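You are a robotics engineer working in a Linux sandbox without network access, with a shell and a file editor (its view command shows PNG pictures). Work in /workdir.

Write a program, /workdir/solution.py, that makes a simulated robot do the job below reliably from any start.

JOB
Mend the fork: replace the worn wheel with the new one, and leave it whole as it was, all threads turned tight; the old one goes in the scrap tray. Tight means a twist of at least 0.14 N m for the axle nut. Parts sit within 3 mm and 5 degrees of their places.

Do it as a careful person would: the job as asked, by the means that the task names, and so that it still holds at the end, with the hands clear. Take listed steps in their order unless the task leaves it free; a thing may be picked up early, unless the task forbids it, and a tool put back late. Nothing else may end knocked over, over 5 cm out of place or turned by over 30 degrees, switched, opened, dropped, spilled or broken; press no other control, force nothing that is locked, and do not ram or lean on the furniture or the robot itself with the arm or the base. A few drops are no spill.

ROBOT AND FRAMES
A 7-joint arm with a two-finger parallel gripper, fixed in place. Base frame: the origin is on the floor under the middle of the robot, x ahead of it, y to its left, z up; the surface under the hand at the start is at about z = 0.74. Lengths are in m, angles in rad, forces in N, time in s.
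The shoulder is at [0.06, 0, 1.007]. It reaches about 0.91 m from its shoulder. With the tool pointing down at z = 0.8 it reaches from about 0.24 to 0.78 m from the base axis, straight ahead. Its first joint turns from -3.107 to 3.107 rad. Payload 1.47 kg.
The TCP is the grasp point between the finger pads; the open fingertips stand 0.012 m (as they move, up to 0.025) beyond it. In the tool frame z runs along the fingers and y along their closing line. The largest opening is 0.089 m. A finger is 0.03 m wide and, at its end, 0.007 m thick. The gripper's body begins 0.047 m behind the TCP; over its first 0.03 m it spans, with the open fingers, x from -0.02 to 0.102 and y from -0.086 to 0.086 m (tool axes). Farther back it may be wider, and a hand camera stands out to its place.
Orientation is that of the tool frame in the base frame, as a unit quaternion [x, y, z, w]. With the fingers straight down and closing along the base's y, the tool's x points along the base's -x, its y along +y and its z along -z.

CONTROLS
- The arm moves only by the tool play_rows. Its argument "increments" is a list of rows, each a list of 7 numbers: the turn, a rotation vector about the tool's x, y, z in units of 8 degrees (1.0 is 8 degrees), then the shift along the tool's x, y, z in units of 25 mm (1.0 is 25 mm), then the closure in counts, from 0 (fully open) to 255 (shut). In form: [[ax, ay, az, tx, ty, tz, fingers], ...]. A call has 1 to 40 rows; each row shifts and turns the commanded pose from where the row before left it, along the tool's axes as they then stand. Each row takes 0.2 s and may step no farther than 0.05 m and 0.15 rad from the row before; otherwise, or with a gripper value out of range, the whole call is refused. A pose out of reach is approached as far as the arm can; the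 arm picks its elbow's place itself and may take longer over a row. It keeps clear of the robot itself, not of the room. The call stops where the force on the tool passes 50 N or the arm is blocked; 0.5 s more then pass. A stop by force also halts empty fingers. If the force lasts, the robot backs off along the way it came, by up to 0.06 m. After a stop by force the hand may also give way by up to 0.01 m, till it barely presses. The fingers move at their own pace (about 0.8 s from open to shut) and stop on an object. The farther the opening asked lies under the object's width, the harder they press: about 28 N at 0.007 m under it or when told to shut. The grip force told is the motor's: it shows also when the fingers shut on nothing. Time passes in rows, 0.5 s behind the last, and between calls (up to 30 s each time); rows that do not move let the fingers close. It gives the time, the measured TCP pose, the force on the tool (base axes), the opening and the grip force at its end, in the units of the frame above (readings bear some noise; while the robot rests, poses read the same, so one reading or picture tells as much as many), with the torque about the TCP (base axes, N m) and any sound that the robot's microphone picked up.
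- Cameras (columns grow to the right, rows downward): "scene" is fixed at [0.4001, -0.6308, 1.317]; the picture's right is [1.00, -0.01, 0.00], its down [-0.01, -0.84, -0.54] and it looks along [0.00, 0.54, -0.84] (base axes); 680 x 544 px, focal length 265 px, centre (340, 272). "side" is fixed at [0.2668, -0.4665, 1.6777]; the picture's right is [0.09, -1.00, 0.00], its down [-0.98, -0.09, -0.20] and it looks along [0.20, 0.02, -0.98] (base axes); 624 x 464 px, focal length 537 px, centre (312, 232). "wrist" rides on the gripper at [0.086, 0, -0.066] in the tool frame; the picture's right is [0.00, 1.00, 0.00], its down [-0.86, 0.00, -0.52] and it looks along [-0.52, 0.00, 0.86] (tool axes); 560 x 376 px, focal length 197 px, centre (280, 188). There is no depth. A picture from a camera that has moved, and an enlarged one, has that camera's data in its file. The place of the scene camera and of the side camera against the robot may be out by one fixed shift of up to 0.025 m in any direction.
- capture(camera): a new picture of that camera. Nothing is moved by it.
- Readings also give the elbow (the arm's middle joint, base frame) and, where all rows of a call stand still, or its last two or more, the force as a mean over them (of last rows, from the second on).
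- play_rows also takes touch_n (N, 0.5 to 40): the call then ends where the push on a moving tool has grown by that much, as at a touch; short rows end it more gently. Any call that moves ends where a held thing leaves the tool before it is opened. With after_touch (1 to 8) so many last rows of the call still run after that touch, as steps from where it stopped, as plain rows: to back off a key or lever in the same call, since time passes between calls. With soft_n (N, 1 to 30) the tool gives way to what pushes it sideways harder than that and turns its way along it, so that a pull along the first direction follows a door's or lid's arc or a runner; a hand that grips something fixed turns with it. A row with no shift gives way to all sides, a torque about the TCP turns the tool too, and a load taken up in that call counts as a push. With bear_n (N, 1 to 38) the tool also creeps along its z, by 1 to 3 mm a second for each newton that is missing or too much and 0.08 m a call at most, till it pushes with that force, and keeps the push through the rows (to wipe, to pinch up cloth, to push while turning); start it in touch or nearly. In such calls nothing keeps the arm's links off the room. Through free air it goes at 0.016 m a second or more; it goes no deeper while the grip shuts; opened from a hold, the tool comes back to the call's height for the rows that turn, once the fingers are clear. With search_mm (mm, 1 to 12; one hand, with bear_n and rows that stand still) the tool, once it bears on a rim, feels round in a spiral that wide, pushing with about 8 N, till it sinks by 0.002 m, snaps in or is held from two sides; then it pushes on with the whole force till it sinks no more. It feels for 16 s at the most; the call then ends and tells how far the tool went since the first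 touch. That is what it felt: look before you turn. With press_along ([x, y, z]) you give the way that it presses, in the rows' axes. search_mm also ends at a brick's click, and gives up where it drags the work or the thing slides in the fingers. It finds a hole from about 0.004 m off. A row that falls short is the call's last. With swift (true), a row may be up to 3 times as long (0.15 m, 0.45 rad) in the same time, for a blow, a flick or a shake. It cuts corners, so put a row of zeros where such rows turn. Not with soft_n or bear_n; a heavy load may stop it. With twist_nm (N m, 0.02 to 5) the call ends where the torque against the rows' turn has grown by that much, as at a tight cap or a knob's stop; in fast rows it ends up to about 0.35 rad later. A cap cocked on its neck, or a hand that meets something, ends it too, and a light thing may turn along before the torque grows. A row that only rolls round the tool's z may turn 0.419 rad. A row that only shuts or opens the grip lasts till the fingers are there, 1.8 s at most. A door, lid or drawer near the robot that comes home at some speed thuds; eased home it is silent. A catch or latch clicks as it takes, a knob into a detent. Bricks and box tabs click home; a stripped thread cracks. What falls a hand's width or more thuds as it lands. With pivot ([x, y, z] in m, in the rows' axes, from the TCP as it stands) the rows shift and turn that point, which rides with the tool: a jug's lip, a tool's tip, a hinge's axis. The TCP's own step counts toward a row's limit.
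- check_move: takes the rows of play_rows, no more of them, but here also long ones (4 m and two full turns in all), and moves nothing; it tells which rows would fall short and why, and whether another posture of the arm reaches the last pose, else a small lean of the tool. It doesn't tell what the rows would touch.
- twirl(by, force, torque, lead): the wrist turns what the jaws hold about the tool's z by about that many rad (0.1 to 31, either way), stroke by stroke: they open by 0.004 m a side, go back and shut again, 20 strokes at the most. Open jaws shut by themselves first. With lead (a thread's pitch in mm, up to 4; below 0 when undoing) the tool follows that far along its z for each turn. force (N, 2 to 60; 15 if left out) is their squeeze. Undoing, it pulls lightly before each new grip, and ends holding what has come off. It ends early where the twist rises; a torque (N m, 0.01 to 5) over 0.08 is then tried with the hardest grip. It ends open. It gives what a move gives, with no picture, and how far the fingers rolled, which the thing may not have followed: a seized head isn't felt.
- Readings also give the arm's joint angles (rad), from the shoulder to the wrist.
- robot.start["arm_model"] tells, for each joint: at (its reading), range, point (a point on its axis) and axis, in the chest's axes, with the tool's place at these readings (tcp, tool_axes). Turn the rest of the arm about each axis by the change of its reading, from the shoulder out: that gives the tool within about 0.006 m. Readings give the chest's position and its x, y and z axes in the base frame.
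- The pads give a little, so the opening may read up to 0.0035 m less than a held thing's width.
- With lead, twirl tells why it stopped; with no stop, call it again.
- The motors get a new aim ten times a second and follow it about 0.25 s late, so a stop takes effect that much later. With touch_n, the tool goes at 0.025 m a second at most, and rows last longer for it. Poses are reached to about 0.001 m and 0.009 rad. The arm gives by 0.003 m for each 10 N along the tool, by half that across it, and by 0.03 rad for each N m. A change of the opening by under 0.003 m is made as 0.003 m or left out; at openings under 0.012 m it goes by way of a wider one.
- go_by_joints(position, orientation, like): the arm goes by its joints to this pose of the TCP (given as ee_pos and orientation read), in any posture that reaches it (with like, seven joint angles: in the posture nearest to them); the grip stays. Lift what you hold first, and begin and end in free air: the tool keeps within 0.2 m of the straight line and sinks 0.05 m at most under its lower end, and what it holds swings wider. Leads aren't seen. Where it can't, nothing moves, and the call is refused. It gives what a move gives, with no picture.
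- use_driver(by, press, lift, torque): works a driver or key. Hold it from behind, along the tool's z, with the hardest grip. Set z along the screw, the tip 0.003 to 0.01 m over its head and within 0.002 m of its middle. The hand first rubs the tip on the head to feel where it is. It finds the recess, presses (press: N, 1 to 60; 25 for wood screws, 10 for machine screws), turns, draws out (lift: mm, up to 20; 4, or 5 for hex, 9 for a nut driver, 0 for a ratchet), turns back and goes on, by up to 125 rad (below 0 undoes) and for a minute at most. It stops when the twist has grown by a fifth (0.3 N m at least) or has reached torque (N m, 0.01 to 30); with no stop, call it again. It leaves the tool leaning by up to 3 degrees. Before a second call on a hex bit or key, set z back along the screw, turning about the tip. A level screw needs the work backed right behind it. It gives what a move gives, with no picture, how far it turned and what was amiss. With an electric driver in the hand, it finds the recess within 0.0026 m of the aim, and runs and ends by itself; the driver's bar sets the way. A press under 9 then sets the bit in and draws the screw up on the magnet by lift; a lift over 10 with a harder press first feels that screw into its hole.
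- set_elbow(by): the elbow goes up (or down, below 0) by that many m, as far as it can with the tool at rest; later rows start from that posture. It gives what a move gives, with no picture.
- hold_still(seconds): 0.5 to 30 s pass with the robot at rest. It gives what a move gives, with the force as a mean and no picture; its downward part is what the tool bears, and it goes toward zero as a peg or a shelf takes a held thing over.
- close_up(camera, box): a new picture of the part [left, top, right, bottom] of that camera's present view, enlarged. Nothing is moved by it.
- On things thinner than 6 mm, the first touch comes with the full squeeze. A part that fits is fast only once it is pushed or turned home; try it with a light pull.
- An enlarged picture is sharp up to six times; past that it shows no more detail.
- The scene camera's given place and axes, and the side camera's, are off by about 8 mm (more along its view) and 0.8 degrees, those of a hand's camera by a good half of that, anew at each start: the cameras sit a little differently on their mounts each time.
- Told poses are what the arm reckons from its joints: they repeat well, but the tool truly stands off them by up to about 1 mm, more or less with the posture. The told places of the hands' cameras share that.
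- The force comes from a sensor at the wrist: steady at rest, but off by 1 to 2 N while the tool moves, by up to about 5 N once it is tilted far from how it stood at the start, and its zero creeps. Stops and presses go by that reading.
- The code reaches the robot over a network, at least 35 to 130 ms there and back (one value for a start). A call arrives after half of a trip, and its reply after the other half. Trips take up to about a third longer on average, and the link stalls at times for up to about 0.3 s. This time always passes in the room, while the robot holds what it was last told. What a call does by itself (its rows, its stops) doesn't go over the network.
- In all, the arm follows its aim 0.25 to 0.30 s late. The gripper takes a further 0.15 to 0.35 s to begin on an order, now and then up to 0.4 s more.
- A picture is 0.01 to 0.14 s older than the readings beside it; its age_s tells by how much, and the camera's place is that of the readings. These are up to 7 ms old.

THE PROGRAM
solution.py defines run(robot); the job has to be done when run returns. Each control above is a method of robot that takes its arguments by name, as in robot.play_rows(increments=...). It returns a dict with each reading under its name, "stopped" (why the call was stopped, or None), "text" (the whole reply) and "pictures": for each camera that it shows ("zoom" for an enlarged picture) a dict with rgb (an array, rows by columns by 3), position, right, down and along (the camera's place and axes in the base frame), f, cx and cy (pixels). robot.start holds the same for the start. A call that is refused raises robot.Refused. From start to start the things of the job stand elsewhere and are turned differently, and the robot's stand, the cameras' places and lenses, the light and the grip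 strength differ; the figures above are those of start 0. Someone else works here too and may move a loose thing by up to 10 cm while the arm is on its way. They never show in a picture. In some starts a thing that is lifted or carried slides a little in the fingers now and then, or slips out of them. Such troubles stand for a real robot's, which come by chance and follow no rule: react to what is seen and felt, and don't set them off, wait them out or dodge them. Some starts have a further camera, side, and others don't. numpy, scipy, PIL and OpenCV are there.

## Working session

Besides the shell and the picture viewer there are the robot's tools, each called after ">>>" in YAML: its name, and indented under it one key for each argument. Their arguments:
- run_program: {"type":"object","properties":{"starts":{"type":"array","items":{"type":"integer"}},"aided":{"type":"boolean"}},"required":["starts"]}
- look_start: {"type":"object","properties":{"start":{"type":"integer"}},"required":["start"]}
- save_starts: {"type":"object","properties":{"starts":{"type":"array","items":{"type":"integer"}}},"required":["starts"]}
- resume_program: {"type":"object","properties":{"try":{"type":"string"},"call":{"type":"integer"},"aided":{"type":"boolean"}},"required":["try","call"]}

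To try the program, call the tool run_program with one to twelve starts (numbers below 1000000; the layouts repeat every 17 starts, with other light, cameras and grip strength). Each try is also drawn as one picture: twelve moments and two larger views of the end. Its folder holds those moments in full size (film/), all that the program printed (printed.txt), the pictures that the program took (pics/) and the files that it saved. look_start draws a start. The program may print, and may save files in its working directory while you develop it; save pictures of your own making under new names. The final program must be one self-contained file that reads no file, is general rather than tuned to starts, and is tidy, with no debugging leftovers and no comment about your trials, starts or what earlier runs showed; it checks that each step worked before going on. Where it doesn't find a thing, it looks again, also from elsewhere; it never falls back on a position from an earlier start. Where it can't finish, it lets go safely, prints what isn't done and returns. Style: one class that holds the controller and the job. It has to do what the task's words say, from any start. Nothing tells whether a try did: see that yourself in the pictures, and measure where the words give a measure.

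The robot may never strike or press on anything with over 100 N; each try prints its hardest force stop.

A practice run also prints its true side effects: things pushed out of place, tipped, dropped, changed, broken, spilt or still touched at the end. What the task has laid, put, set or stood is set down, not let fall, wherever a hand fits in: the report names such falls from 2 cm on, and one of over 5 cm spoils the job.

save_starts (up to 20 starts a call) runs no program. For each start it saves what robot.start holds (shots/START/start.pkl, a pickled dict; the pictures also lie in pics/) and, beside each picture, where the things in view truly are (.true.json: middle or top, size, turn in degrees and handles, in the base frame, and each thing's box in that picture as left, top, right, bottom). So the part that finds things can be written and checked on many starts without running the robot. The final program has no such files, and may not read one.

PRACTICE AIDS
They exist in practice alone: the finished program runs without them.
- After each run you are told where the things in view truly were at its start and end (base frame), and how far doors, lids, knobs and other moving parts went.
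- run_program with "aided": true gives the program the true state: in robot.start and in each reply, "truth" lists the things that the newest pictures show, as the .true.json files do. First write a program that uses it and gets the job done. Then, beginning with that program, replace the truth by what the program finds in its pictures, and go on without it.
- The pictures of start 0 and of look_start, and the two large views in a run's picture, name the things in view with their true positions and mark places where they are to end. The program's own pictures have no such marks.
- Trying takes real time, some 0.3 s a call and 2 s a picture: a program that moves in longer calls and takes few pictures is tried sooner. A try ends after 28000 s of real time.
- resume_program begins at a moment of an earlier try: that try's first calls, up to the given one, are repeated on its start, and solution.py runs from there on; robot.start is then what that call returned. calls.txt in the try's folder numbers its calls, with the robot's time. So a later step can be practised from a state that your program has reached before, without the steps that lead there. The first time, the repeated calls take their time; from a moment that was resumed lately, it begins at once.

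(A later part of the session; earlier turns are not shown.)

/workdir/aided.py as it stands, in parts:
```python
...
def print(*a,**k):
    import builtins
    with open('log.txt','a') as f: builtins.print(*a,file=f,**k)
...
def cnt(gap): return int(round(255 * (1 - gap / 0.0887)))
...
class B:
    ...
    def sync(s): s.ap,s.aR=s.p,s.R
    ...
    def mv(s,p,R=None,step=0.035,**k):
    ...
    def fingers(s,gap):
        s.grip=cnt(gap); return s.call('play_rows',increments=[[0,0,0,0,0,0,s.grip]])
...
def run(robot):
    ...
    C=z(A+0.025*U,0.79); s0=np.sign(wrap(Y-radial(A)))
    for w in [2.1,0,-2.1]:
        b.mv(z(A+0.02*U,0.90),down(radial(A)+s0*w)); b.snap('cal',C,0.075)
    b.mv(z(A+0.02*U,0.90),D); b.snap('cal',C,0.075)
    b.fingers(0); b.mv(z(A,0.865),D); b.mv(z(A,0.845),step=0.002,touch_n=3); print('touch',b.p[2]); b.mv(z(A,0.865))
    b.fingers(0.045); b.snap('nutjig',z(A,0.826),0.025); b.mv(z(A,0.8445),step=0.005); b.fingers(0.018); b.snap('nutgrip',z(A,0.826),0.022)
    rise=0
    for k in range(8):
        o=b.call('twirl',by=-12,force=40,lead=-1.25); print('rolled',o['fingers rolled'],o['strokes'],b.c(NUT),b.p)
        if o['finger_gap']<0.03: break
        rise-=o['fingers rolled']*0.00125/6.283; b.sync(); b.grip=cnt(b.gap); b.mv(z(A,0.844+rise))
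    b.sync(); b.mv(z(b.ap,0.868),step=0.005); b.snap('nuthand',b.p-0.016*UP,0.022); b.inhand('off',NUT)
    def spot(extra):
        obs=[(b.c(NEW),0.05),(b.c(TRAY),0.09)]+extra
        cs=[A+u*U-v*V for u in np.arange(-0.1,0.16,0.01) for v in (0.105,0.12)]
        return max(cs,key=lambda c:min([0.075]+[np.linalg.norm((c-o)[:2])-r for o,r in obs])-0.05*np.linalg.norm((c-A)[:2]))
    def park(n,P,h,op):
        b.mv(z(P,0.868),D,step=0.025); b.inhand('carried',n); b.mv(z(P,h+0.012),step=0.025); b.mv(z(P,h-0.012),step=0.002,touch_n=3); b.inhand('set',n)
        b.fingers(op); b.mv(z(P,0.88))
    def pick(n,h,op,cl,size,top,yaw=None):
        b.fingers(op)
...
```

>>> run_program:
  starts: [2,3,4,6,7,8,9,10,11,12,13,14]
  aided: true

```text
start 2: the program ran to its end; ended at 407 s after 122 calls; force stops 1, the hardest at 54 N; side effects: none; picture: runs/014_start2/film.png
truly, at the start (base frame, m): new wheel middle [0.267, 0.523, 0.757], turned 92.0 degrees; red fork leg middle [0.397, 0.409, 0.812], turned -45.0 degrees; axle nut middle [0.382, 0.424, 0.824], turned -45.0 degrees; worn wheel middle [0.382, 0.424, 0.789], turned -45.0 degrees; scrap tray top [0.49, 0.231, 0.744], turned -48.0 degrees; scrap tray middle [0.49, 0.231, 0.754], turned -48.0 degrees; fork leaflet middle [0.581, 0.513, 0.873], turned -46.0 degrees
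truly, at the end (base frame, m): new wheel middle [0.382, 0.424, 0.789], turned -76.0 degrees; red fork leg middle [0.361, 0.416, 0.811], turned -160.0 degrees; axle nut middle [0.382, 0.424, 0.831], turned -54.0 degrees; worn wheel middle [0.49, 0.231, 0.761], turned 132.0 degrees; scrap tray top [0.491, 0.231, 0.744], turned -48.0 degrees; fork leaflet middle [0.581, 0.513, 0.873], turned -46.0 degrees; scrap tray middle [0.491, 0.231, 0.754], turned -48.0 degrees; roller bearing middle [0.117, 0.654, 0.744], turned 116.0 degrees; shaft nut middle [0.053, 0.598, 0.747], turned -45.0 degrees

start 3: the program ran to its end; ended at 413 s after 125 calls; force stops 1, the hardest at 50 N; side effects: none; picture: runs/014_start3/film.png
truly, at the start (base frame, m): new wheel middle [0.198, 0.596, 0.757], turned -54.0 degrees; red fork leg middle [0.342, 0.52, 0.812], turned 0.0 degrees; axle nut middle [0.32, 0.52, 0.824], turned 0.0 degrees; worn wheel middle [0.32, 0.52, 0.789], turned 0.0 degrees; scrap tray top [0.548, 0.499, 0.744], turned -18.0 degrees; roller shaft middle [-0.23, 0.51, 0.83], turned 0.0 degrees; belt pulley middle [-0.115, 0.425, 0.748], turned 0.0 degrees; shaft nut middle [-0.035, 0.41, 0.747], turned 0.0 degrees; roller bearing middle [-0.03, 0.495, 0.744], turned 161.0 degrees; orange star wheel middle [-0.105, 0.545, 0.747], turned 92.0 degrees; green intake wheel middle [-0.36, 0.56, 0.75], turned 46.0 degrees
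truly, at the end (base frame, m): new wheel middle [0.198, 0.613, 0.757], turned -51.0 degrees; red fork leg middle [0.221, 0.411, 0.745], turned -8.0 degrees; axle nut middle [0.193, 0.417, 0.757], turned -159.0 degrees; worn wheel middle [0.549, 0.499, 0.761], turned 158.0 degrees; scrap tray top [0.548, 0.5, 0.744], turned -18.0 degrees; scrap tray middle [0.548, 0.5, 0.754], turned -18.0 degrees; fork leaflet middle [0.382, 0.839, 0.873], turned 3.0 degrees; roller bearing middle [-0.03, 0.495, 0.744], turned 161.0 degrees; shaft nut middle [-0.035, 0.41, 0.747], turned 0.0 degrees

start 4: the program ran to its end; ended at 399 s after 124 calls; force stops 2, the hardest at 60 N; side effects: none; picture: runs/014_start4/film.png
truly, at the start (base frame, m): new wheel middle [0.105, 0.603, 0.757], turned 10.0 degrees; red fork leg middle [0.242, 0.52, 0.812], turned 0.0 degrees; axle nut middle [0.22, 0.52, 0.824], turned 0.0 degrees; worn wheel middle [0.22, 0.52, 0.789], turned 0.0 degrees; scrap tray top [0.396, 0.478, 0.744], turned -5.0 degrees; scrap tray middle [0.396, 0.478, 0.754], turned -5.0 degrees
truly, at the end (base frame, m): new wheel middle [0.22, 0.52, 0.789], turned 107.0 degrees; red fork leg middle [0.216, 0.542, 0.811], turned 100.0 degrees; axle nut middle [0.22, 0.52, 0.831], turned 165.0 degrees; worn wheel middle [0.395, 0.478, 0.761], turned 175.0 degrees; scrap tray top [0.397, 0.478, 0.744], turned -5.0 degrees; scrap tray middle [0.397, 0.478, 0.754], turned -5.0 degrees; fork leaflet middle [0.343, 0.789, 0.873], turned -8.0 degrees; roller bearing middle [-0.13, 0.495, 0.744], turned 161.0 degrees; shaft nut middle [-0.135, 0.41, 0.747], turned 0.0 degrees

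start 6: the program ran to its end; ended at 388 s after 124 calls; force stops 1, the hardest at 56 N; side effects: none; picture: runs/014_start6/film.png
truly, at the start (base frame, m): new wheel middle [-0.001, 0.675, 0.757], turned -151.0 degrees; red fork leg middle [0.142, 0.62, 0.812], turned 0.0 degrees; axle nut middle [0.12, 0.62, 0.824], turned 0.0 degrees; worn wheel middle [0.12, 0.62, 0.789], turned 0.0 degrees; scrap tray top [0.307, 0.663, 0.744], turned 19.0 degrees; shaft nut middle [-0.235, 0.51, 0.747], turned 0.0 degrees; roller bearing middle [-0.23, 0.595, 0.744], turned 161.0 degrees
truly, at the end (base frame, m): new wheel middle [0.12, 0.62, 0.789], turned 158.0 degrees; red fork leg middle [0.141, 0.612, 0.812], turned -22.0 degrees; axle nut middle [0.12, 0.62, 0.831], turned 54.0 degrees; worn wheel middle [0.307, 0.664, 0.761], turned -161.0 degrees; scrap tray top [0.308, 0.663, 0.744], turned 19.0 degrees; scrap tray middle [0.308, 0.663, 0.754], turned 19.0 degrees; fork leaflet middle [0.185, 0.912, 0.873], turned 10.0 degrees; roller bearing middle [-0.23, 0.595, 0.744], turned 161.0 degrees

start 7: the program ran to its end; ended at 432 s after 122 calls; force stops 0; side effects: none; picture: runs/014_start7/film.png
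truly, at the start (base frame, m): new wheel middle [0.37, 0.482, 0.757], turned -19.0 degrees; red fork leg middle [0.52, 0.458, 0.812], turned -90.0 degrees; axle nut middle [0.52, 0.48, 0.824], turned -90.0 degrees; worn wheel middle [0.52, 0.48, 0.789], turned -90.0 degrees; scrap tray top [0.524, 0.275, 0.744], turned -116.0 degrees; scrap tray middle [0.524, 0.275, 0.754], turned -116.0 degrees
truly, at the end (base frame, m): new wheel middle [0.52, 0.48, 0.789], turned 130.0 degrees; red fork leg middle [0.537, 0.466, 0.811], turned -40.0 degrees; axle nut middle [0.52, 0.48, 0.831], turned -134.0 degrees; worn wheel middle [0.524, 0.275, 0.761], turned -116.0 degrees; scrap tray top [0.525, 0.275, 0.744], turned -116.0 degrees; scrap tray middle [0.525, 0.275, 0.754], turned -116.0 degrees; fork leaflet middle [0.783, 0.464, 0.873], turned -91.0 degrees; roller bearing middle [0.495, 0.83, 0.744], turned 71.0 degrees; shaft nut middle [0.41, 0.835, 0.747], turned -90.0 degrees

start 8: the program ran to its end; ended at 411 s after 124 calls; force stops 2, the hardest at 58 N; side effects: none; picture: runs/014_start8/film.png
truly, at the start (base frame, m): new wheel middle [0.257, 0.345, 0.757], turned 131.0 degrees; red fork leg middle [0.468, 0.338, 0.812], turned -45.0 degrees; axle nut middle [0.453, 0.354, 0.824], turned -45.0 degrees; worn wheel middle [0.453, 0.354, 0.789], turned -45.0 degrees; scrap tray top [0.607, 0.202, 0.744], turned -45.0 degrees; scrap tray middle [0.607, 0.202, 0.754], turned -45.0 degrees
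truly, at the end (base frame, m): new wheel middle [0.452, 0.354, 0.789], turned -121.0 degrees; red fork leg middle [0.475, 0.354, 0.811], turned 1.0 degrees; axle nut middle [0.453, 0.354, 0.831], turned 139.0 degrees; worn wheel middle [0.607, 0.202, 0.761], turned 139.0 degrees; scrap tray top [0.608, 0.203, 0.744], turned -45.0 degrees; scrap tray middle [0.608, 0.203, 0.754], turned -45.0 degrees; fork leaflet middle [0.765, 0.5, 0.873], turned -46.0 degrees; roller bearing middle [0.187, 0.583, 0.744], turned 116.0 degrees; shaft nut middle [0.124, 0.527, 0.747], turned -45.0 degrees

start 9: the program ran to its end; ended at 424 s after 122 calls; force stops 3, the hardest at 52 N; side effects: none; picture: runs/014_start9/film.png
truly, at the start (base frame, m): new wheel middle [0.361, -0.262, 0.757], turned 125.0 degrees; red fork leg middle [0.47, -0.392, 0.812], turned -90.0 degrees; axle nut middle [0.47, -0.37, 0.824], turned -90.0 degrees; worn wheel middle [0.47, -0.37, 0.789], turned -90.0 degrees; scrap tray top [0.558, -0.556, 0.744], turned -67.0 degrees; shaft nut middle [0.36, -0.015, 0.747], turned -90.0 degrees
truly, at the end (base frame, m): new wheel middle [0.47, -0.369, 0.789], turned 177.0 degrees; red fork leg middle [0.486, -0.385, 0.811], turned -45.0 degrees; axle nut middle [0.47, -0.37, 0.831], turned -170.0 degrees; worn wheel middle [0.559, -0.557, 0.761], turned 113.0 degrees; scrap tray top [0.558, -0.555, 0.744], turned -67.0 degrees; scrap tray middle [0.558, -0.555, 0.754], turned -67.0 degrees; fork leaflet middle [0.805, -0.436, 0.873], turned -91.0 degrees; roller bearing middle [0.445, -0.02, 0.744], turned 71.0 degrees; shaft nut middle [0.36, -0.015, 0.747], turned -90.0 degrees

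start 10: the program ran to its end; ended at 380 s after 122 calls; force stops 1, the hardest at 50 N; side effects: none; picture: runs/014_start10/film.png
truly, at the start (base frame, m): new wheel middle [0.312, 0.526, 0.757], turned 164.0 degrees; red fork leg middle [0.47, 0.408, 0.812], turned -90.0 degrees; axle nut middle [0.47, 0.43, 0.824], turned -90.0 degrees; worn wheel middle [0.47, 0.43, 0.789], turned -90.0 degrees; scrap tray top [0.409, 0.226, 0.744], turned -103.0 degrees; scrap tray middle [0.409, 0.226, 0.754], turned -103.0 degrees
truly, at the end (base frame, m): new wheel middle [0.47, 0.43, 0.789], turned -68.0 degrees; red fork leg middle [0.488, 0.443, 0.811], turned 37.0 degrees; axle nut middle [0.47, 0.43, 0.831], turned 162.0 degrees; worn wheel middle [0.411, 0.227, 0.761], turned -108.0 degrees; scrap tray top [0.409, 0.226, 0.744], turned -103.0 degrees; scrap tray middle [0.409, 0.226, 0.754], turned -103.0 degrees; fork leaflet middle [0.692, 0.297, 0.873], turned -80.0 degrees; roller bearing middle [0.445, 0.78, 0.744], turned 71.0 degrees; shaft nut middle [0.36, 0.785, 0.747], turned -90.0 degrees

start 11: the program ran to its end; ended at 406 s after 124 calls; force stops 2, the hardest at 55 N; side effects: none; picture: runs/014_start11/film.png
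truly, at the start (base frame, m): new wheel middle [0.159, 0.579, 0.757], turned -13.0 degrees; red fork leg middle [0.327, 0.55, 0.812], turned -45.0 degrees; axle nut middle [0.311, 0.566, 0.824], turned -45.0 degrees; worn wheel middle [0.311, 0.566, 0.789], turned -45.0 degrees; scrap tray top [0.449, 0.386, 0.744], turned -77.0 degrees; scrap tray middle [0.449, 0.386, 0.754], turned -77.0 degrees
truly, at the end (base frame, m): new wheel middle [0.311, 0.566, 0.789], turned -33.0 degrees; red fork leg middle [0.328, 0.549, 0.823], turned -45.0 degrees; axle nut middle [0.353, 0.534, 0.827], turned 25.0 degrees; worn wheel middle [0.449, 0.385, 0.761], turned -77.0 degrees; scrap tray top [0.449, 0.386, 0.744], turned -77.0 degrees; scrap tray middle [0.449, 0.386, 0.754], turned -77.0 degrees; fork leaflet middle [0.549, 0.738, 0.873], turned -59.0 degrees; roller bearing middle [0.046, 0.795, 0.744], turned 116.0 degrees; shaft nut middle [-0.018, 0.739, 0.747], turned -45.0 degrees

start 12: the program ran to its end; ended at 406 s after 122 calls; force stops 0; side effects: none; picture: runs/014_start12/film.png
truly, at the start (base frame, m): new wheel middle [0.448, -0.337, 0.757], turned 153.0 degrees; red fork leg middle [0.52, -0.492, 0.812], turned -90.0 degrees; axle nut middle [0.52, -0.47, 0.824], turned -90.0 degrees; worn wheel middle [0.52, -0.47, 0.789], turned -90.0 degrees; scrap tray top [0.399, -0.631, 0.744], turned -58.0 degrees; scrap tray middle [0.399, -0.631, 0.754], turned -58.0 degrees; shaft nut middle [0.41, -0.115, 0.747], turned -90.0 degrees
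truly, at the end (base frame, m): new wheel middle [0.52, -0.47, 0.789], turned -148.0 degrees; red fork leg middle [0.572, -0.432, 0.774], turned 57.0 degrees; axle nut middle [0.614, -0.597, 0.747], turned 110.0 degrees; worn wheel middle [0.4, -0.634, 0.761], turned 122.0 degrees; scrap tray top [0.399, -0.631, 0.744], turned -58.0 degrees; scrap tray middle [0.399, -0.631, 0.754], turned -58.0 degrees; fork leaflet middle [0.784, -0.534, 0.873], turned -108.0 degrees; roller bearing middle [0.495, -0.12, 0.744], turned 71.0 degrees; shaft nut middle [0.41, -0.115, 0.747], turned -90.0 degrees

start 13: the program ran to its end; ended at 407 s after 124 calls; force stops 0; side effects: none; picture: runs/014_start13/film.png
truly, at the start (base frame, m): new wheel middle [0.551, 0.223, 0.757], turned 42.0 degrees; red fork leg middle [0.716, 0.161, 0.812], turned -45.0 degrees; axle nut middle [0.7, 0.177, 0.824], turned -45.0 degrees; worn wheel middle [0.7, 0.177, 0.789], turned -45.0 degrees; scrap tray top [0.742, -0.041, 0.744], turned -59.0 degrees; scrap tray middle [0.742, -0.041, 0.754], turned -59.0 degrees
truly, at the end (base frame, m): new wheel middle [0.7, 0.177, 0.789], turned -10.0 degrees; red fork leg middle [0.711, 0.158, 0.816], turned -59.0 degrees; axle nut middle [0.7, 0.177, 0.831], turned -172.0 degrees; worn wheel middle [0.742, -0.041, 0.761], turned 121.0 degrees; scrap tray top [0.742, -0.041, 0.744], turned -59.0 degrees; scrap tray middle [0.742, -0.041, 0.754], turned -59.0 degrees; fork leaflet middle [0.982, 0.317, 0.873], turned -32.0 degrees; roller bearing middle [0.435, 0.407, 0.744], turned 116.0 degrees; shaft nut middle [0.371, 0.35, 0.747], turned -45.0 degrees

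start 14: the program ran to its end; ended at 427 s after 123 calls; force stops 3, the hardest at 53 N; side effects: none; picture: runs/014_start14/film.png
truly, at the start (base frame, m): new wheel middle [0.312, 0.4, 0.757], turned -118.0 degrees; red fork leg middle [0.47, 0.408, 0.812], turned -90.0 degrees; axle nut middle [0.47, 0.43, 0.824], turned -90.0 degrees; worn wheel middle [0.47, 0.43, 0.789], turned -90.0 degrees; scrap tray top [0.504, 0.249, 0.744], turned -73.0 degrees; scrap tray middle [0.504, 0.249, 0.754], turned -73.0 degrees; fork leaflet middle [0.714, 0.357, 0.873], turned -88.0 degrees
truly, at the end (base frame, m): new wheel middle [0.47, 0.43, 0.789], turned -156.0 degrees; red fork leg middle [0.467, 0.408, 0.816], turned -99.0 degrees; axle nut middle [0.47, 0.43, 0.829], turned -107.0 degrees; worn wheel middle [0.504, 0.248, 0.761], turned -73.0 degrees; scrap tray top [0.505, 0.249, 0.744], turned -73.0 degrees; scrap tray middle [0.505, 0.249, 0.754], turned -73.0 degrees; fork leaflet middle [0.714, 0.357, 0.873], turned -88.0 degrees; roller bearing middle [0.445, 0.78, 0.744], turned 71.0 degrees; shaft nut middle [0.36, 0.785, 0.747], turned -90.0 degrees
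```

```bash
cd /workdir; head -16 runs/014_start7/log.txt | cut -c1-170; grep -h 'MOVED' runs/014*/log.txt | cut -c1-150; for s in 2 3 4 6 7 8 9 10 11 12 13 14; do echo -n "$s: "; grep -h 'grip red' runs/014_start$s/log.txt | head -1 | cut -c1-150; done
```

```text
touch 0.8547
rolled -12.008 7 [0.52  0.48  0.826] [0.5197 0.4801 0.848 ]
rolled -12.008 5 [0.52  0.48  0.829] [0.52   0.4803 0.8498]
rolled -12.008 5 [0.52  0.48  0.831] [0.5197 0.4801 0.8517]
   STOP twirl it has come off its thread and is still held
rolled -12.008 6 [0.52  0.48  0.836] [0.5197 0.4792 0.8581]
off axle nut tcp [0.5199, 0.4795, 0.868] rel [1.0, -0.0, 37.0] tilt 0 gap 0.0387 0.0
carried axle nut tcp [0.4, 0.3696, 0.868] rel [110.0, 120.0, 37.0] tilt 0 gap 0.0387 0.1
set axle nut tcp [0.4, 0.3699, 0.7645] rel [110.0, 120.0, -66.0] tilt 0 gap 0.0387 0.1
grip red fork leg tcp [0.5205, 0.456, 0.8326] rel [2.0, -0.0, 21.0] tilt 1 gap 0.0359 24.8
off red fork leg tcp [0.52, 0.4563, 0.8677] rel [3.0, 0.0, 21.0] tilt 1 gap 0.0359 25.2
carried red fork leg tcp [0.4159, 0.5798, 0.8674] rel [2.0, 0.0, 20.0] tilt 1 gap 0.0359 25.2
set red fork leg tcp [0.4149, 0.5804, 0.7664] rel [3.0, 0.0, 21.0] tilt 1 gap 0.0359 24.8
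grip worn wheel tcp [0.5198, 0.4804, 0.7915] rel [-0.0, 0.0, 3.0] tilt 0 gap 0.0757 20.8
off worn wheel tcp [0.5192, 0.4801, 0.869] rel [-0.0, -0.0, 3.0] tilt 0 gap 0.0757 20.5
carried worn wheel tcp [0.523, 0.2749, 0.8691] rel [0.0, -0.0, 3.0] tilt 0 gap 0.0757 20.6
2: grip red fork leg tcp [0.3992, 0.4065, 0.8323] rel [3.0, 0.0, 20.0] tilt 1 gap 0.036 22.4
3: grip red fork leg tcp [0.344, 0.5201, 0.8337] rel [2.0, -0.0, 22.0] tilt 1 gap 0.0361 27.4
4: grip red fork leg tcp [0.2436, 0.5194, 0.833] rel [2.0, 1.0, 21.0] tilt 1 gap 0.0358 27.7
6: grip red fork leg tcp [0.144, 0.6199, 0.8328] rel [2.0, 0.0, 21.0] tilt 1 gap 0.036 27.1
7: grip red fork leg tcp [0.5205, 0.456, 0.8326] rel [2.0, -0.0, 21.0] tilt 1 gap 0.0359 24.8
8: grip red fork leg tcp [0.4702, 0.3367, 0.8325] rel [2.0, -1.0, 20.0] tilt 1 gap 0.036 28.0
9: grip red fork leg tcp [0.4702, -0.394, 0.8329] rel [2.0, -0.0, 21.0] tilt 1 gap 0.036 22.1
10: grip red fork leg tcp [0.4697, 0.4055, 0.8325] rel [2.0, 0.0, 21.0] tilt 1 gap 0.036 24.9
11: grip red fork leg tcp [0.3282, 0.5493, 0.8335] rel [1.0, -0.0, 22.0] tilt 1 gap 0.0361 27.8
12: grip red fork leg tcp [0.5197, -0.4944, 0.8342] rel [2.0, 0.0, 22.0] tilt 1 gap 0.0359 28.1
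13: grip red fork leg tcp [0.7167, 0.16, 0.8335] rel [1.0, 0.0, 22.0] tilt 1 gap 0.036 27.9
14: grip red fork leg tcp [0.47, 0.406, 0.8329] rel [2.0, 0.0, 21.0] tilt 1 gap 0.036 27.7
```

```bash
cd /workdir; python3 - <<'EOF'
s=open('aided.py').read()
s=s.replace("by=-12,force=40","by=-31,force=40")
s=s.replace("""        if o['finger_gap']<0.03: break
        rise""","""        if o['finger_gap']<0.03: break
        if o['stopped'] and 'come off' in o['stopped']:
            b.sync(); b.grip=cnt(b.gap); b.mv(z(A,0.852)); b.fingers(0.018); print('regrip'); break
        rise""")
s=s.replace("b.sync(); b.mv(z(b.ap,0.868),step=0.005)","b.sync(); b.grip=cnt(0.018); b.mv(z(b.ap,0.868),step=0.005)")
open('aided.py','w').write(s)
EOF
cp aided.py solution.py
```

```text
(no output)
```

>>> run_program:
  starts: [19,20,21,23,24,25,26,27,29,30,32,33]
  aided: true

```text
start 19: the program ran to its end; ended at 508 s after 124 calls; force stops 0; side effects: none; picture: runs/015_start19/film.png
truly, at the start (base frame, m): new wheel middle [0.267, 0.523, 0.757], turned 92.0 degrees; red fork leg middle [0.397, 0.409, 0.812], turned -45.0 degrees; axle nut middle [0.382, 0.424, 0.824], turned -45.0 degrees; worn wheel middle [0.382, 0.424, 0.789], turned -45.0 degrees; scrap tray top [0.49, 0.231, 0.744], turned -48.0 degrees; shaft nut middle [0.053, 0.598, 0.747], turned -45.0 degrees; belt pulley middle [0.007, 0.665, 0.748], turned -45.0 degrees; roller bearing middle [0.117, 0.654, 0.744], turned 116.0 degrees; roller shaft middle [-0.014, 0.806, 0.83], turned -45.0 degrees; orange star wheel middle [0.099, 0.742, 0.747], turned 47.0 degrees
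truly, at the end (base frame, m): new wheel middle [0.381, 0.424, 0.789], turned 92.0 degrees; red fork leg middle [0.397, 0.409, 0.812], turned -45.0 degrees; axle nut middle [0.382, 0.424, 0.824], turned -53.0 degrees; worn wheel middle [0.491, 0.231, 0.761], turned 132.0 degrees; scrap tray top [0.491, 0.231, 0.744], turned -48.0 degrees; fork leaflet middle [0.581, 0.513, 0.873], turned -46.0 degrees; scrap tray middle [0.491, 0.231, 0.754], turned -48.0 degrees; roller bearing middle [0.117, 0.654, 0.744], turned 116.0 degrees; shaft nut middle [0.053, 0.598, 0.747], turned -45.0 degrees

start 20: the program ran to its end; ended at 508 s after 125 calls; force stops 0; side effects: none; picture: runs/015_start20/film.png
truly, at the start (base frame, m): new wheel middle [0.198, 0.596, 0.757], turned -54.0 degrees; red fork leg middle [0.342, 0.52, 0.812], turned 0.0 degrees; axle nut middle [0.32, 0.52, 0.824], turned 0.0 degrees; worn wheel middle [0.32, 0.52, 0.789], turned 0.0 degrees; scrap tray top [0.548, 0.499, 0.744], turned -18.0 degrees; scrap tray middle [0.548, 0.499, 0.754], turned -18.0 degrees
truly, at the end (base frame, m): new wheel middle [0.32, 0.519, 0.789], turned -54.0 degrees; red fork leg middle [0.342, 0.52, 0.812], turned 0.0 degrees; axle nut middle [0.32, 0.52, 0.824], turned -6.0 degrees; worn wheel middle [0.549, 0.499, 0.761], turned 162.0 degrees; scrap tray top [0.549, 0.5, 0.744], turned -18.0 degrees; scrap tray middle [0.549, 0.5, 0.754], turned -18.0 degrees; fork leaflet middle [0.382, 0.839, 0.873], turned 3.0 degrees; shaft nut middle [-0.035, 0.41, 0.747], turned 0.0 degrees

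start 21: the program ran to its end; ended at 507 s after 124 calls; force stops 0; side effects: none; picture: runs/015_start21/film.png
truly, at the start (base frame, m): new wheel middle [0.105, 0.603, 0.757], turned 10.0 degrees; red fork leg middle [0.242, 0.52, 0.812], turned 0.0 degrees; axle nut middle [0.22, 0.52, 0.824], turned 0.0 degrees; worn wheel middle [0.22, 0.52, 0.789], turned 0.0 degrees; scrap tray top [0.397, 0.478, 0.744], turned -5.0 degrees; shaft nut middle [-0.135, 0.41, 0.747], turned 0.0 degrees; roller bearing middle [-0.13, 0.495, 0.744], turned 161.0 degrees; belt pulley middle [-0.215, 0.425, 0.748], turned 0.0 degrees; roller shaft middle [-0.33, 0.51, 0.83], turned 0.0 degrees; orange star wheel middle [-0.205, 0.545, 0.747], turned 92.0 degrees
truly, at the end (base frame, m): new wheel middle [0.22, 0.52, 0.789], turned 10.0 degrees; red fork leg middle [0.242, 0.52, 0.812], turned 0.0 degrees; axle nut middle [0.22, 0.52, 0.824], turned -8.0 degrees; worn wheel middle [0.398, 0.478, 0.761], turned 175.0 degrees; scrap tray top [0.397, 0.478, 0.744], turned -5.0 degrees; scrap tray middle [0.397, 0.478, 0.754], turned -5.0 degrees; fork leaflet middle [0.344, 0.788, 0.873], turned -8.0 degrees; roller bearing middle [-0.13, 0.495, 0.744], turned 161.0 degrees; shaft nut middle [-0.135, 0.41, 0.747], turned 0.0 degrees

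start 23: the program ran to its end; ended at 511 s after 125 calls; force stops 0; side effects: none; picture: runs/015_start23/film.png
truly, at the start (base frame, m): new wheel middle [-0.001, 0.675, 0.757], turned -151.0 degrees; red fork leg middle [0.142, 0.62, 0.812], turned 0.0 degrees; axle nut middle [0.12, 0.62, 0.824], turned 0.0 degrees; worn wheel middle [0.12, 0.62, 0.789], turned 0.0 degrees; scrap tray top [0.307, 0.663, 0.744], turned 19.0 degrees
truly, at the end (base frame, m): new wheel middle [0.121, 0.62, 0.789], turned -151.0 degrees; red fork leg middle [0.142, 0.62, 0.812], turned 0.0 degrees; axle nut middle [0.12, 0.62, 0.824], turned -9.0 degrees; worn wheel middle [0.306, 0.663, 0.761], turned -161.0 degrees; scrap tray top [0.307, 0.663, 0.744], turned 19.0 degrees; scrap tray middle [0.307, 0.663, 0.754], turned 19.0 degrees; fork leaflet middle [0.185, 0.912, 0.873], turned 10.0 degrees; roller bearing middle [-0.23, 0.595, 0.744], turned 161.0 degrees; shaft nut middle [-0.235, 0.51, 0.747], turned 0.0 degrees

start 24: the program ran to its end; ended at 511 s after 124 calls; force stops 0; side effects: none; picture: runs/015_start24/film.png
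truly, at the start (base frame, m): new wheel middle [0.37, 0.482, 0.757], turned -19.0 degrees; red fork leg middle [0.52, 0.458, 0.812], turned -90.0 degrees; axle nut middle [0.52, 0.48, 0.824], turned -90.0 degrees; worn wheel middle [0.52, 0.48, 0.789], turned -90.0 degrees; scrap tray top [0.524, 0.275, 0.744], turned -116.0 degrees; scrap tray middle [0.524, 0.275, 0.754], turned -116.0 degrees
truly, at the end (base frame, m): new wheel middle [0.52, 0.48, 0.789], turned -18.0 degrees; red fork leg middle [0.412, 0.582, 0.745], turned -95.0 degrees; axle nut middle [0.52, 0.48, 0.824], turned -99.0 degrees; worn wheel middle [0.525, 0.276, 0.761], turned -112.0 degrees; scrap tray top [0.524, 0.275, 0.744], turned -116.0 degrees; scrap tray middle [0.524, 0.275, 0.754], turned -116.0 degrees; fork leaflet middle [0.783, 0.464, 0.873], turned -91.0 degrees; roller bearing middle [0.495, 0.83, 0.744], turned 71.0 degrees; shaft nut middle [0.41, 0.835, 0.747], turned -90.0 degrees

start 25: the program ran to its end; ended at 496 s after 126 calls; force stops 0; side effects: none; picture: runs/015_start25/film.png
truly, at the start (base frame, m): new wheel middle [0.257, 0.345, 0.757], turned 131.0 degrees; red fork leg middle [0.468, 0.338, 0.812], turned -45.0 degrees; axle nut middle [0.453, 0.354, 0.824], turned -45.0 degrees; worn wheel middle [0.453, 0.354, 0.789], turned -45.0 degrees; scrap tray top [0.607, 0.202, 0.744], turned -45.0 degrees; scrap tray middle [0.607, 0.202, 0.754], turned -45.0 degrees; fork leaflet middle [0.765, 0.5, 0.873], turned -46.0 degrees
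truly, at the end (base frame, m): new wheel middle [0.453, 0.353, 0.789], turned 132.0 degrees; red fork leg middle [0.468, 0.338, 0.812], turned -45.0 degrees; axle nut middle [0.453, 0.354, 0.824], turned -54.0 degrees; worn wheel middle [0.608, 0.203, 0.761], turned 136.0 degrees; scrap tray top [0.608, 0.202, 0.744], turned -45.0 degrees; scrap tray middle [0.608, 0.202, 0.754], turned -45.0 degrees; fork leaflet middle [0.765, 0.5, 0.873], turned -46.0 degrees; roller bearing middle [0.187, 0.583, 0.744], turned 116.0 degrees; shaft nut middle [0.124, 0.527, 0.747], turned -45.0 degrees

start 26: the program ran to its end; ended at 538 s after 127 calls; force stops 0; side effects: none; picture: runs/015_start26/film.png
truly, at the start (base frame, m): new wheel middle [0.361, -0.262, 0.757], turned 125.0 degrees; red fork leg middle [0.47, -0.392, 0.812], turned -90.0 degrees; axle nut middle [0.47, -0.37, 0.824], turned -90.0 degrees; worn wheel middle [0.47, -0.37, 0.789], turned -90.0 degrees; scrap tray top [0.558, -0.556, 0.744], turned -67.0 degrees
truly, at the end (base frame, m): new wheel middle [0.47, -0.369, 0.789], turned 125.0 degrees; red fork leg middle [0.47, -0.392, 0.812], turned -90.0 degrees; axle nut middle [0.47, -0.37, 0.824], turned 82.0 degrees; worn wheel middle [0.56, -0.556, 0.761], turned 113.0 degrees; scrap tray top [0.558, -0.555, 0.744], turned -67.0 degrees; scrap tray middle [0.558, -0.555, 0.754], turned -67.0 degrees; fork leaflet middle [0.805, -0.436, 0.873], turned -91.0 degrees; roller bearing middle [0.445, -0.02, 0.744], turned 71.0 degrees; shaft nut middle [0.36, -0.015, 0.747], turned -90.0 degrees

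start 27: the program ran to its end; ended at 510 s after 125 calls; force stops 0; side effects: none; picture: runs/015_start27/film.png
truly, at the start (base frame, m): new wheel middle [0.312, 0.526, 0.757], turned 164.0 degrees; red fork leg middle [0.47, 0.408, 0.812], turned -90.0 degrees; axle nut middle [0.47, 0.43, 0.824], turned -90.0 degrees; worn wheel middle [0.47, 0.43, 0.789], turned -90.0 degrees; scrap tray top [0.409, 0.226, 0.744], turned -103.0 degrees; scrap tray middle [0.409, 0.226, 0.754], turned -103.0 degrees
truly, at the end (base frame, m): new wheel middle [0.47, 0.43, 0.789], turned 164.0 degrees; red fork leg middle [0.47, 0.408, 0.812], turned -90.0 degrees; axle nut middle [0.47, 0.43, 0.824], turned -99.0 degrees; worn wheel middle [0.409, 0.226, 0.761], turned -103.0 degrees; scrap tray top [0.409, 0.226, 0.744], turned -103.0 degrees; scrap tray middle [0.409, 0.226, 0.754], turned -103.0 degrees; fork leaflet middle [0.692, 0.297, 0.873], turned -80.0 degrees; roller bearing middle [0.445, 0.78, 0.744], turned 71.0 degrees; shaft nut middle [0.36, 0.785, 0.747], turned -90.0 degrees

start 29: the program ran to its end; ended at 533 s after 126 calls; force stops 0; side effects: none; picture: runs/015_start29/film.png
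truly, at the start (base frame, m): new wheel middle [0.448, -0.337, 0.757], turned 153.0 degrees; red fork leg middle [0.52, -0.492, 0.812], turned -90.0 degrees; axle nut middle [0.52, -0.47, 0.824], turned -90.0 degrees; worn wheel middle [0.52, -0.47, 0.789], turned -90.0 degrees; scrap tray top [0.399, -0.631, 0.744], turned -58.0 degrees; shaft nut middle [0.41, -0.115, 0.747], turned -90.0 degrees; roller bearing middle [0.495, -0.12, 0.744], turned 71.0 degrees; belt pulley middle [0.425, -0.035, 0.748], turned -90.0 degrees; orange star wheel middle [0.545, -0.045, 0.747], turned 2.0 degrees; roller shaft middle [0.51, 0.08, 0.83], turned -90.0 degrees
truly, at the end (base frame, m): new wheel middle [0.52, -0.47, 0.789], turned 153.0 degrees; red fork leg middle [0.52, -0.492, 0.812], turned -90.0 degrees; axle nut middle [0.52, -0.47, 0.824], turned 80.0 degrees; worn wheel middle [0.4, -0.633, 0.761], turned 122.0 degrees; scrap tray top [0.399, -0.631, 0.744], turned -58.0 degrees; scrap tray middle [0.399, -0.631, 0.754], turned -58.0 degrees; fork leaflet middle [0.784, -0.534, 0.873], turned -108.0 degrees; roller bearing middle [0.495, -0.12, 0.744], turned 71.0 degrees; shaft nut middle [0.41, -0.115, 0.747], turned -90.0 degrees

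start 30: the program ran to its end; ended at 542 s after 136 calls; force stops 0; side effects: none; picture: runs/015_start30/film.png
truly, at the start (base frame, m): new wheel middle [0.551, 0.223, 0.757], turned 42.0 degrees; red fork leg middle [0.716, 0.161, 0.812], turned -45.0 degrees; axle nut middle [0.7, 0.177, 0.824], turned -45.0 degrees; worn wheel middle [0.7, 0.177, 0.789], turned -45.0 degrees; scrap tray top [0.742, -0.041, 0.744], turned -59.0 degrees
truly, at the end (base frame, m): new wheel middle [0.7, 0.177, 0.789], turned 42.0 degrees; red fork leg middle [0.716, 0.162, 0.812], turned -45.0 degrees; axle nut middle [0.7, 0.177, 0.824], turned 125.0 degrees; worn wheel middle [0.743, -0.042, 0.761], turned 121.0 degrees; scrap tray top [0.742, -0.041, 0.744], turned -59.0 degrees; scrap tray middle [0.742, -0.041, 0.754], turned -59.0 degrees; fork leaflet middle [0.982, 0.317, 0.873], turned -32.0 degrees; roller bearing middle [0.435, 0.407, 0.744], turned 116.0 degrees; shaft nut middle [0.371, 0.35, 0.747], turned -45.0 degrees

start 32: the program ran to its end; ended at 612 s after 128 calls; force stops 0; side effects: none; picture: runs/015_start32/film.png
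truly, at the start (base frame, m): new wheel middle [0.385, 0.55, 0.757], turned -145.0 degrees; red fork leg middle [0.47, 0.408, 0.812], turned -90.0 degrees; axle nut middle [0.47, 0.43, 0.824], turned -90.0 degrees; worn wheel middle [0.47, 0.43, 0.789], turned -90.0 degrees; scrap tray top [0.461, 0.241, 0.744], turned -103.0 degrees
truly, at the end (base frame, m): new wheel middle [0.47, 0.43, 0.789], turned -145.0 degrees; red fork leg middle [0.47, 0.408, 0.812], turned -90.0 degrees; axle nut middle [0.47, 0.43, 0.824], turned -112.0 degrees; worn wheel middle [0.461, 0.242, 0.761], turned -103.0 degrees; scrap tray top [0.461, 0.241, 0.744], turned -102.0 degrees; scrap tray middle [0.461, 0.241, 0.754], turned -102.0 degrees; fork leaflet middle [0.709, 0.308, 0.873], turned -104.0 degrees; roller bearing middle [0.445, 0.78, 0.744], turned 71.0 degrees; shaft nut middle [0.36, 0.785, 0.747], turned -90.0 degrees

start 33: the program ran to its end; ended at 572 s after 128 calls; force stops 0; side effects: none; picture: runs/015_start33/film.png
truly, at the start (base frame, m): new wheel middle [0.498, -0.221, 0.757], turned -77.0 degrees; red fork leg middle [0.47, -0.392, 0.812], turned -90.0 degrees; axle nut middle [0.47, -0.37, 0.824], turned -90.0 degrees; worn wheel middle [0.47, -0.37, 0.789], turned -90.0 degrees; scrap tray top [0.334, -0.513, 0.744], turned -62.0 degrees; scrap tray middle [0.334, -0.513, 0.754], turned -62.0 degrees
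truly, at the end (base frame, m): new wheel middle [0.47, -0.37, 0.789], turned -76.0 degrees; red fork leg middle [0.47, -0.392, 0.812], turned -91.0 degrees; axle nut middle [0.47, -0.37, 0.824], turned 71.0 degrees; worn wheel middle [0.334, -0.513, 0.761], turned 118.0 degrees; scrap tray top [0.333, -0.513, 0.744], turned -62.0 degrees; scrap tray middle [0.333, -0.513, 0.754], turned -62.0 degrees; fork leaflet middle [0.727, -0.444, 0.873], turned -108.0 degrees; roller bearing middle [0.445, -0.02, 0.744], turned 71.0 degrees; shaft nut middle [0.36, -0.015, 0.747], turned -90.0 degrees
```

```bash
cd /workdir; grep 'MOVED\|regrip\|KEY\|SHORT\|^search' runs/015*/log.txt | grep -v 'first touch' | cut -c9-170
```

```text
_start20/log.txt:search new wheel tcp [0.3189, 0.5198, 0.7919] rel [-1.0, -1.0, 3.0] tilt 0 gap 0.0756 21.6
_start23/log.txt:search new wheel tcp [0.12, 0.6201, 0.792] rel [-1.0, -0.0, 3.0] tilt 0 gap 0.0756 27.5
_start25/log.txt:search new wheel tcp [0.4518, 0.3539, 0.7926] rel [-1.0, 0.0, 4.0] tilt 0 gap 0.0756 27.5
_start25/log.txt:search red fork leg tcp [0.4689, 0.3369, 0.833] rel [2.0, 0.0, 21.0] tilt 1 gap 0.036 27.4
_start26/log.txt:search new wheel tcp [0.4701, -0.369, 0.793] rel [-0.0, -0.0, 4.0] tilt 0 gap 0.0757 28.0
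_start27/log.txt:search new wheel tcp [0.47, 0.4298, 0.7927] rel [0.0, 0.0, 4.0] tilt 1 gap 0.0757 27.7
_start30/log.txt:search new wheel tcp [0.7002, 0.1766, 0.7912] rel [0.0, 0.0, 2.0] tilt 0 gap 0.0757 19.3
_start30/log.txt:MOVED axle nut [0.627 0.102 0.747] [0.598 0.157 0.747] 125.0
_start33/log.txt:search new wheel tcp [0.4702, -0.3698, 0.7929] rel [-0.0, -0.0, 4.0] tilt 0 gap 0.0756 27.5
_start33/log.txt:search red fork leg tcp [0.4703, -0.3933, 0.8327] rel [2.0, -0.0, 21.0] tilt 1 gap 0.0361 27.7
_start33/log.txt:   SHORT [-0.008  -0.0037 -0.0051]
```

```bash
cd /workdir; grep -A8 'grip red' runs/015_start24/log.txt | tail -9 | cut -c1-140; for s in 19 20 21 23 24 25 26 27 29 30 32 33; do echo -n "$s: "; grep -h '^grip\|^off\|^lifted\|^carried\|^set' runs/015_start$s/log.txt | sed -E 's/^([a-z]+) ([a-z]+)[a-z ]* tcp.*rel \[(.*)\] tilt ([0-9]+).*/\2:\3 t\4/; s/\.0//g; s/, /,/g; s/-0/0/g' | tr '\n' '|' | sed 's/axle://g; s/red://g; s/worn://g; s/new://g; s/ t[01]|/|/g'; grep -h '^torque' runs/015_start$s/log.txt | cut -c1-60; done; grep -h 'rolled\|STOP tw' runs/015_start32/log.txt | cut -c1-90
```

```text
grip red fork leg tcp [0.4136, 0.5802, 0.7668] rel [2.0, 0.0, 22.0] tilt 0 gap 0.0359 27.4
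   STOP play_rows stopped in row 5: the held thing left the tool; the commanded pose is now the measured one
lifted red fork leg tcp [0.4139, 0.5805, 0.8685] rel [1.0, -1.0, 124.0] tilt 0 gap 0.0257 0.0
carried red fork leg tcp [0.5193, 0.4563, 0.8681] rel [126.0, -106.0, 124.0] tilt 0 gap 0.0284 0.1
touch red fork leg tcp [0.6271, 0.3322, 0.8268] rel [250.0, -214.0, 83.0] tilt 0 gap 0.0281 0.1
grip axle nut tcp [0.4005, 0.3712, 0.7669] rel [-0.0, -1.0, 20.0] tilt 1 gap 0.0259 27.2
lifted axle nut tcp [0.3996, 0.3706, 0.867] rel [-1.0, 0.0, 20.0] tilt 1 gap 0.0259 27.0
carried axle nut tcp [0.521, 0.4807, 0.867] rel [0.0, -0.0, 20.0] tilt 1 gap 0.0259 27.5
touch axle nut tcp [0.52, 0.4803, 0.8516] rel [-0.0, -0.0, 21.0] tilt 0 gap 0.0257 27.7
19: 0,0,19|0,0,20|0,0,19|3,0,21|3,0,21|2,0,21|3,1,22|0,0,3|0,0,3|0,0,4|0,0,3|0,0,3|0,0,4|-2,0,4|2,1,22|1,0,22|1,0,22|-1,0,20|-1,0,21|-1,0,22|torque 0.24 27.2; torque 0.26 28.1; torque 0.18 27.6; END {'
20: 0,-1,21|0,0,21|-1,0,21|2,0,21|2,0,22|2,0,22|2,0,22|1,0,3|0,-1,2|1,1,2|2,0,2|-1,0,3|-1,0,4|-2,0,3|2,0,22|3,0,22|2,-1,22|1,0,20|1,-1,20|1,-1,20|torque 0.19 28.1; torque 0.23 27.2; torque 0.24 27.9; END {'
21: 0,0,21|-1,0,21|-1,1,20|2,0,22|2,0,21|2,1,21|2,1,22|0,0,2|0,0,3|0,0,3|0,0,2|0,1,3|0,1,3|1,1,3|3,0,21|3,0,21|2,1,21|0,0,20|0,0,20|1,0,21|torque 0.25 27.7; torque 0.27 27.9; torque 0.2 28.0; END {'a
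23: 0,0,23|-1,0,22|-1,0,22|2,0,21|2,0,21|2,0,21|2,0,21|0,0,3|-1,-1,3|0,1,3|0,0,3|0,0,3|-1,0,3|-1,0,3|2,0,21|2,0,21|2,0,21|0,0,20|0,0,21|0,0,21|torque 0.25 27.8; torque 0.27 28.2; torque 0.24 28.3; END {'
24: 0,1,22|0,0,21|0,0,21|2,0,21|2,0,21|2,0,21|2,0,22|0,0,3|0,0,3|2,-1,6|1,0,6|0,0,3|0,0,4|0,0,4|2,0,22|1,-1,124|126,-106,124|0,-1,20|-1,0,20|0,0,20|torque 0.22 28.3; torque 0.23 27.8; torque 0.2 28.0; END {'a
25: -1,1,21|-1,0,21|-1,0,21|2,0,21|2,0,21|3,0,21|3,0,22|0,0,3|0,0,3|0,0,3|-1,0,3|0,0,3|-1,0,4|0,0,4|1,0,22|2,0,22|2,-1,22|0,0,20|1,0,21|0,-1,20|torque 0.25 27.7; torque 0.25 27.8; torque 0.28 27.7; END {'
26: 1,0,20|0,0,21|0,1,20|2,0,21|2,1,21|2,0,22|2,0,21|0,0,3|0,0,3|-1,-2,3 t11|-1,-1,3 t11|-1,0,4|0,0,4|0,-1,4|2,1,21|3,0,21|3,1,21|0,0,20|0,0,20|1,1,21|torque 0.22 27.9; torque 0.25 27.6; torque 0.26 27.4; END {'
27: 0,1,19|0,0,20|0,0,19|2,0,21|3,0,20|3,0,20|3,-1,21|0,0,3|1,-1,3|0,0,4|0,0,3|0,0,4|0,-1,3|0,-1,4|2,0,22|1,-1,22|1,0,23|0,-1,20|-1,0,20|0,0,20|torque 0.25 27.7; torque 0.27 27.8; torque 0.19 27.9; END {'
29: 0,1,20|0,1,20|0,1,19|2,0,21|3,1,22|3,1,21|2,1,21|0,1,2|0,0,2|1,0,3 t4|1,-1,3 t3|1,1,3|0,0,4|0,1,3|2,1,22|2,1,22|2,0,20|0,1,20|0,0,21|0,1,20|torque 0.21 28.2; torque 0.22 28.5; torque 0.24 27.9; END {'
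30: 0,0,20|0,0,21|-1,0,20|3,0,21|3,0,21|3,-1,22|2,0,21|0,0,3|0,0,2|0,0,3|0,0,3|0,0,3|0,0,3|0,0,3|2,0,21|2,0,21|2,0,22|-1,1,20|0,0,21|0,0,21|torque 0.24 28.4; torque 0.24 27.6; torque 0.26 27.7; END {'
32: 1,0,23|0,0,22|1,0,22|2,0,21|3,0,21|2,0,21|2,0,25 t3|0,0,3|0,0,3|0,-1,4|1,0,3|0,0,3|0,0,3|0,1,3|2,0,21|2,0,21|2,1,21|0,0,20|0,0,20|0,0,22|torque 0.21 28.0; torque 0.21 28.1; torque 0.23 27.5; END {'
33: -1,0,21|0,0,21|0,0,20|2,0,21|2,0,22|2,0,21|3,-1,22|0,0,3|0,0,3|0,0,3|0,0,3|0,0,4|0,0,4|0,0,4|2,0,22|2,0,21|2,-1,22|0,0,20|1,0,20|0,0,20|torque 0.23 28.3; torque 0.23 28.1; torque 0.27 27.6; END {'
rolled -15.027 7 [0.47  0.43  0.827] [0.4696 0.43   0.8483]
rolled -12.566 5 [0.47  0.43  0.829] [0.4697 0.4299 0.8502]
rolled -12.566 5 [0.47  0.43  0.831] [0.4697 0.4296 0.8516]
   STOP twirl it turns too hard, or the strokes slip, at about 0.32 N m
rolled -3.91 5 [0.47  0.43  0.831] [0.4703 0.4306 0.8534]
   STOP twirl it has come off its thread and is still held
rolled -6.248 6 [0.47  0.43  0.836] [0.4692 0.4289 0.8586]
rolled 19.722 7 [0.47  0.43  0.827] [0.4696 0.4297 0.85  ]
rolled 15.708 6 [0.47  0.43  0.824] [0.4696 0.4298 0.8455]
   STOP twirl the twist at the wrist rose to the torque asked for
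rolled 1.902 3 [0.47  0.43  0.824] [0.4704 0.4296 0.8449]
```

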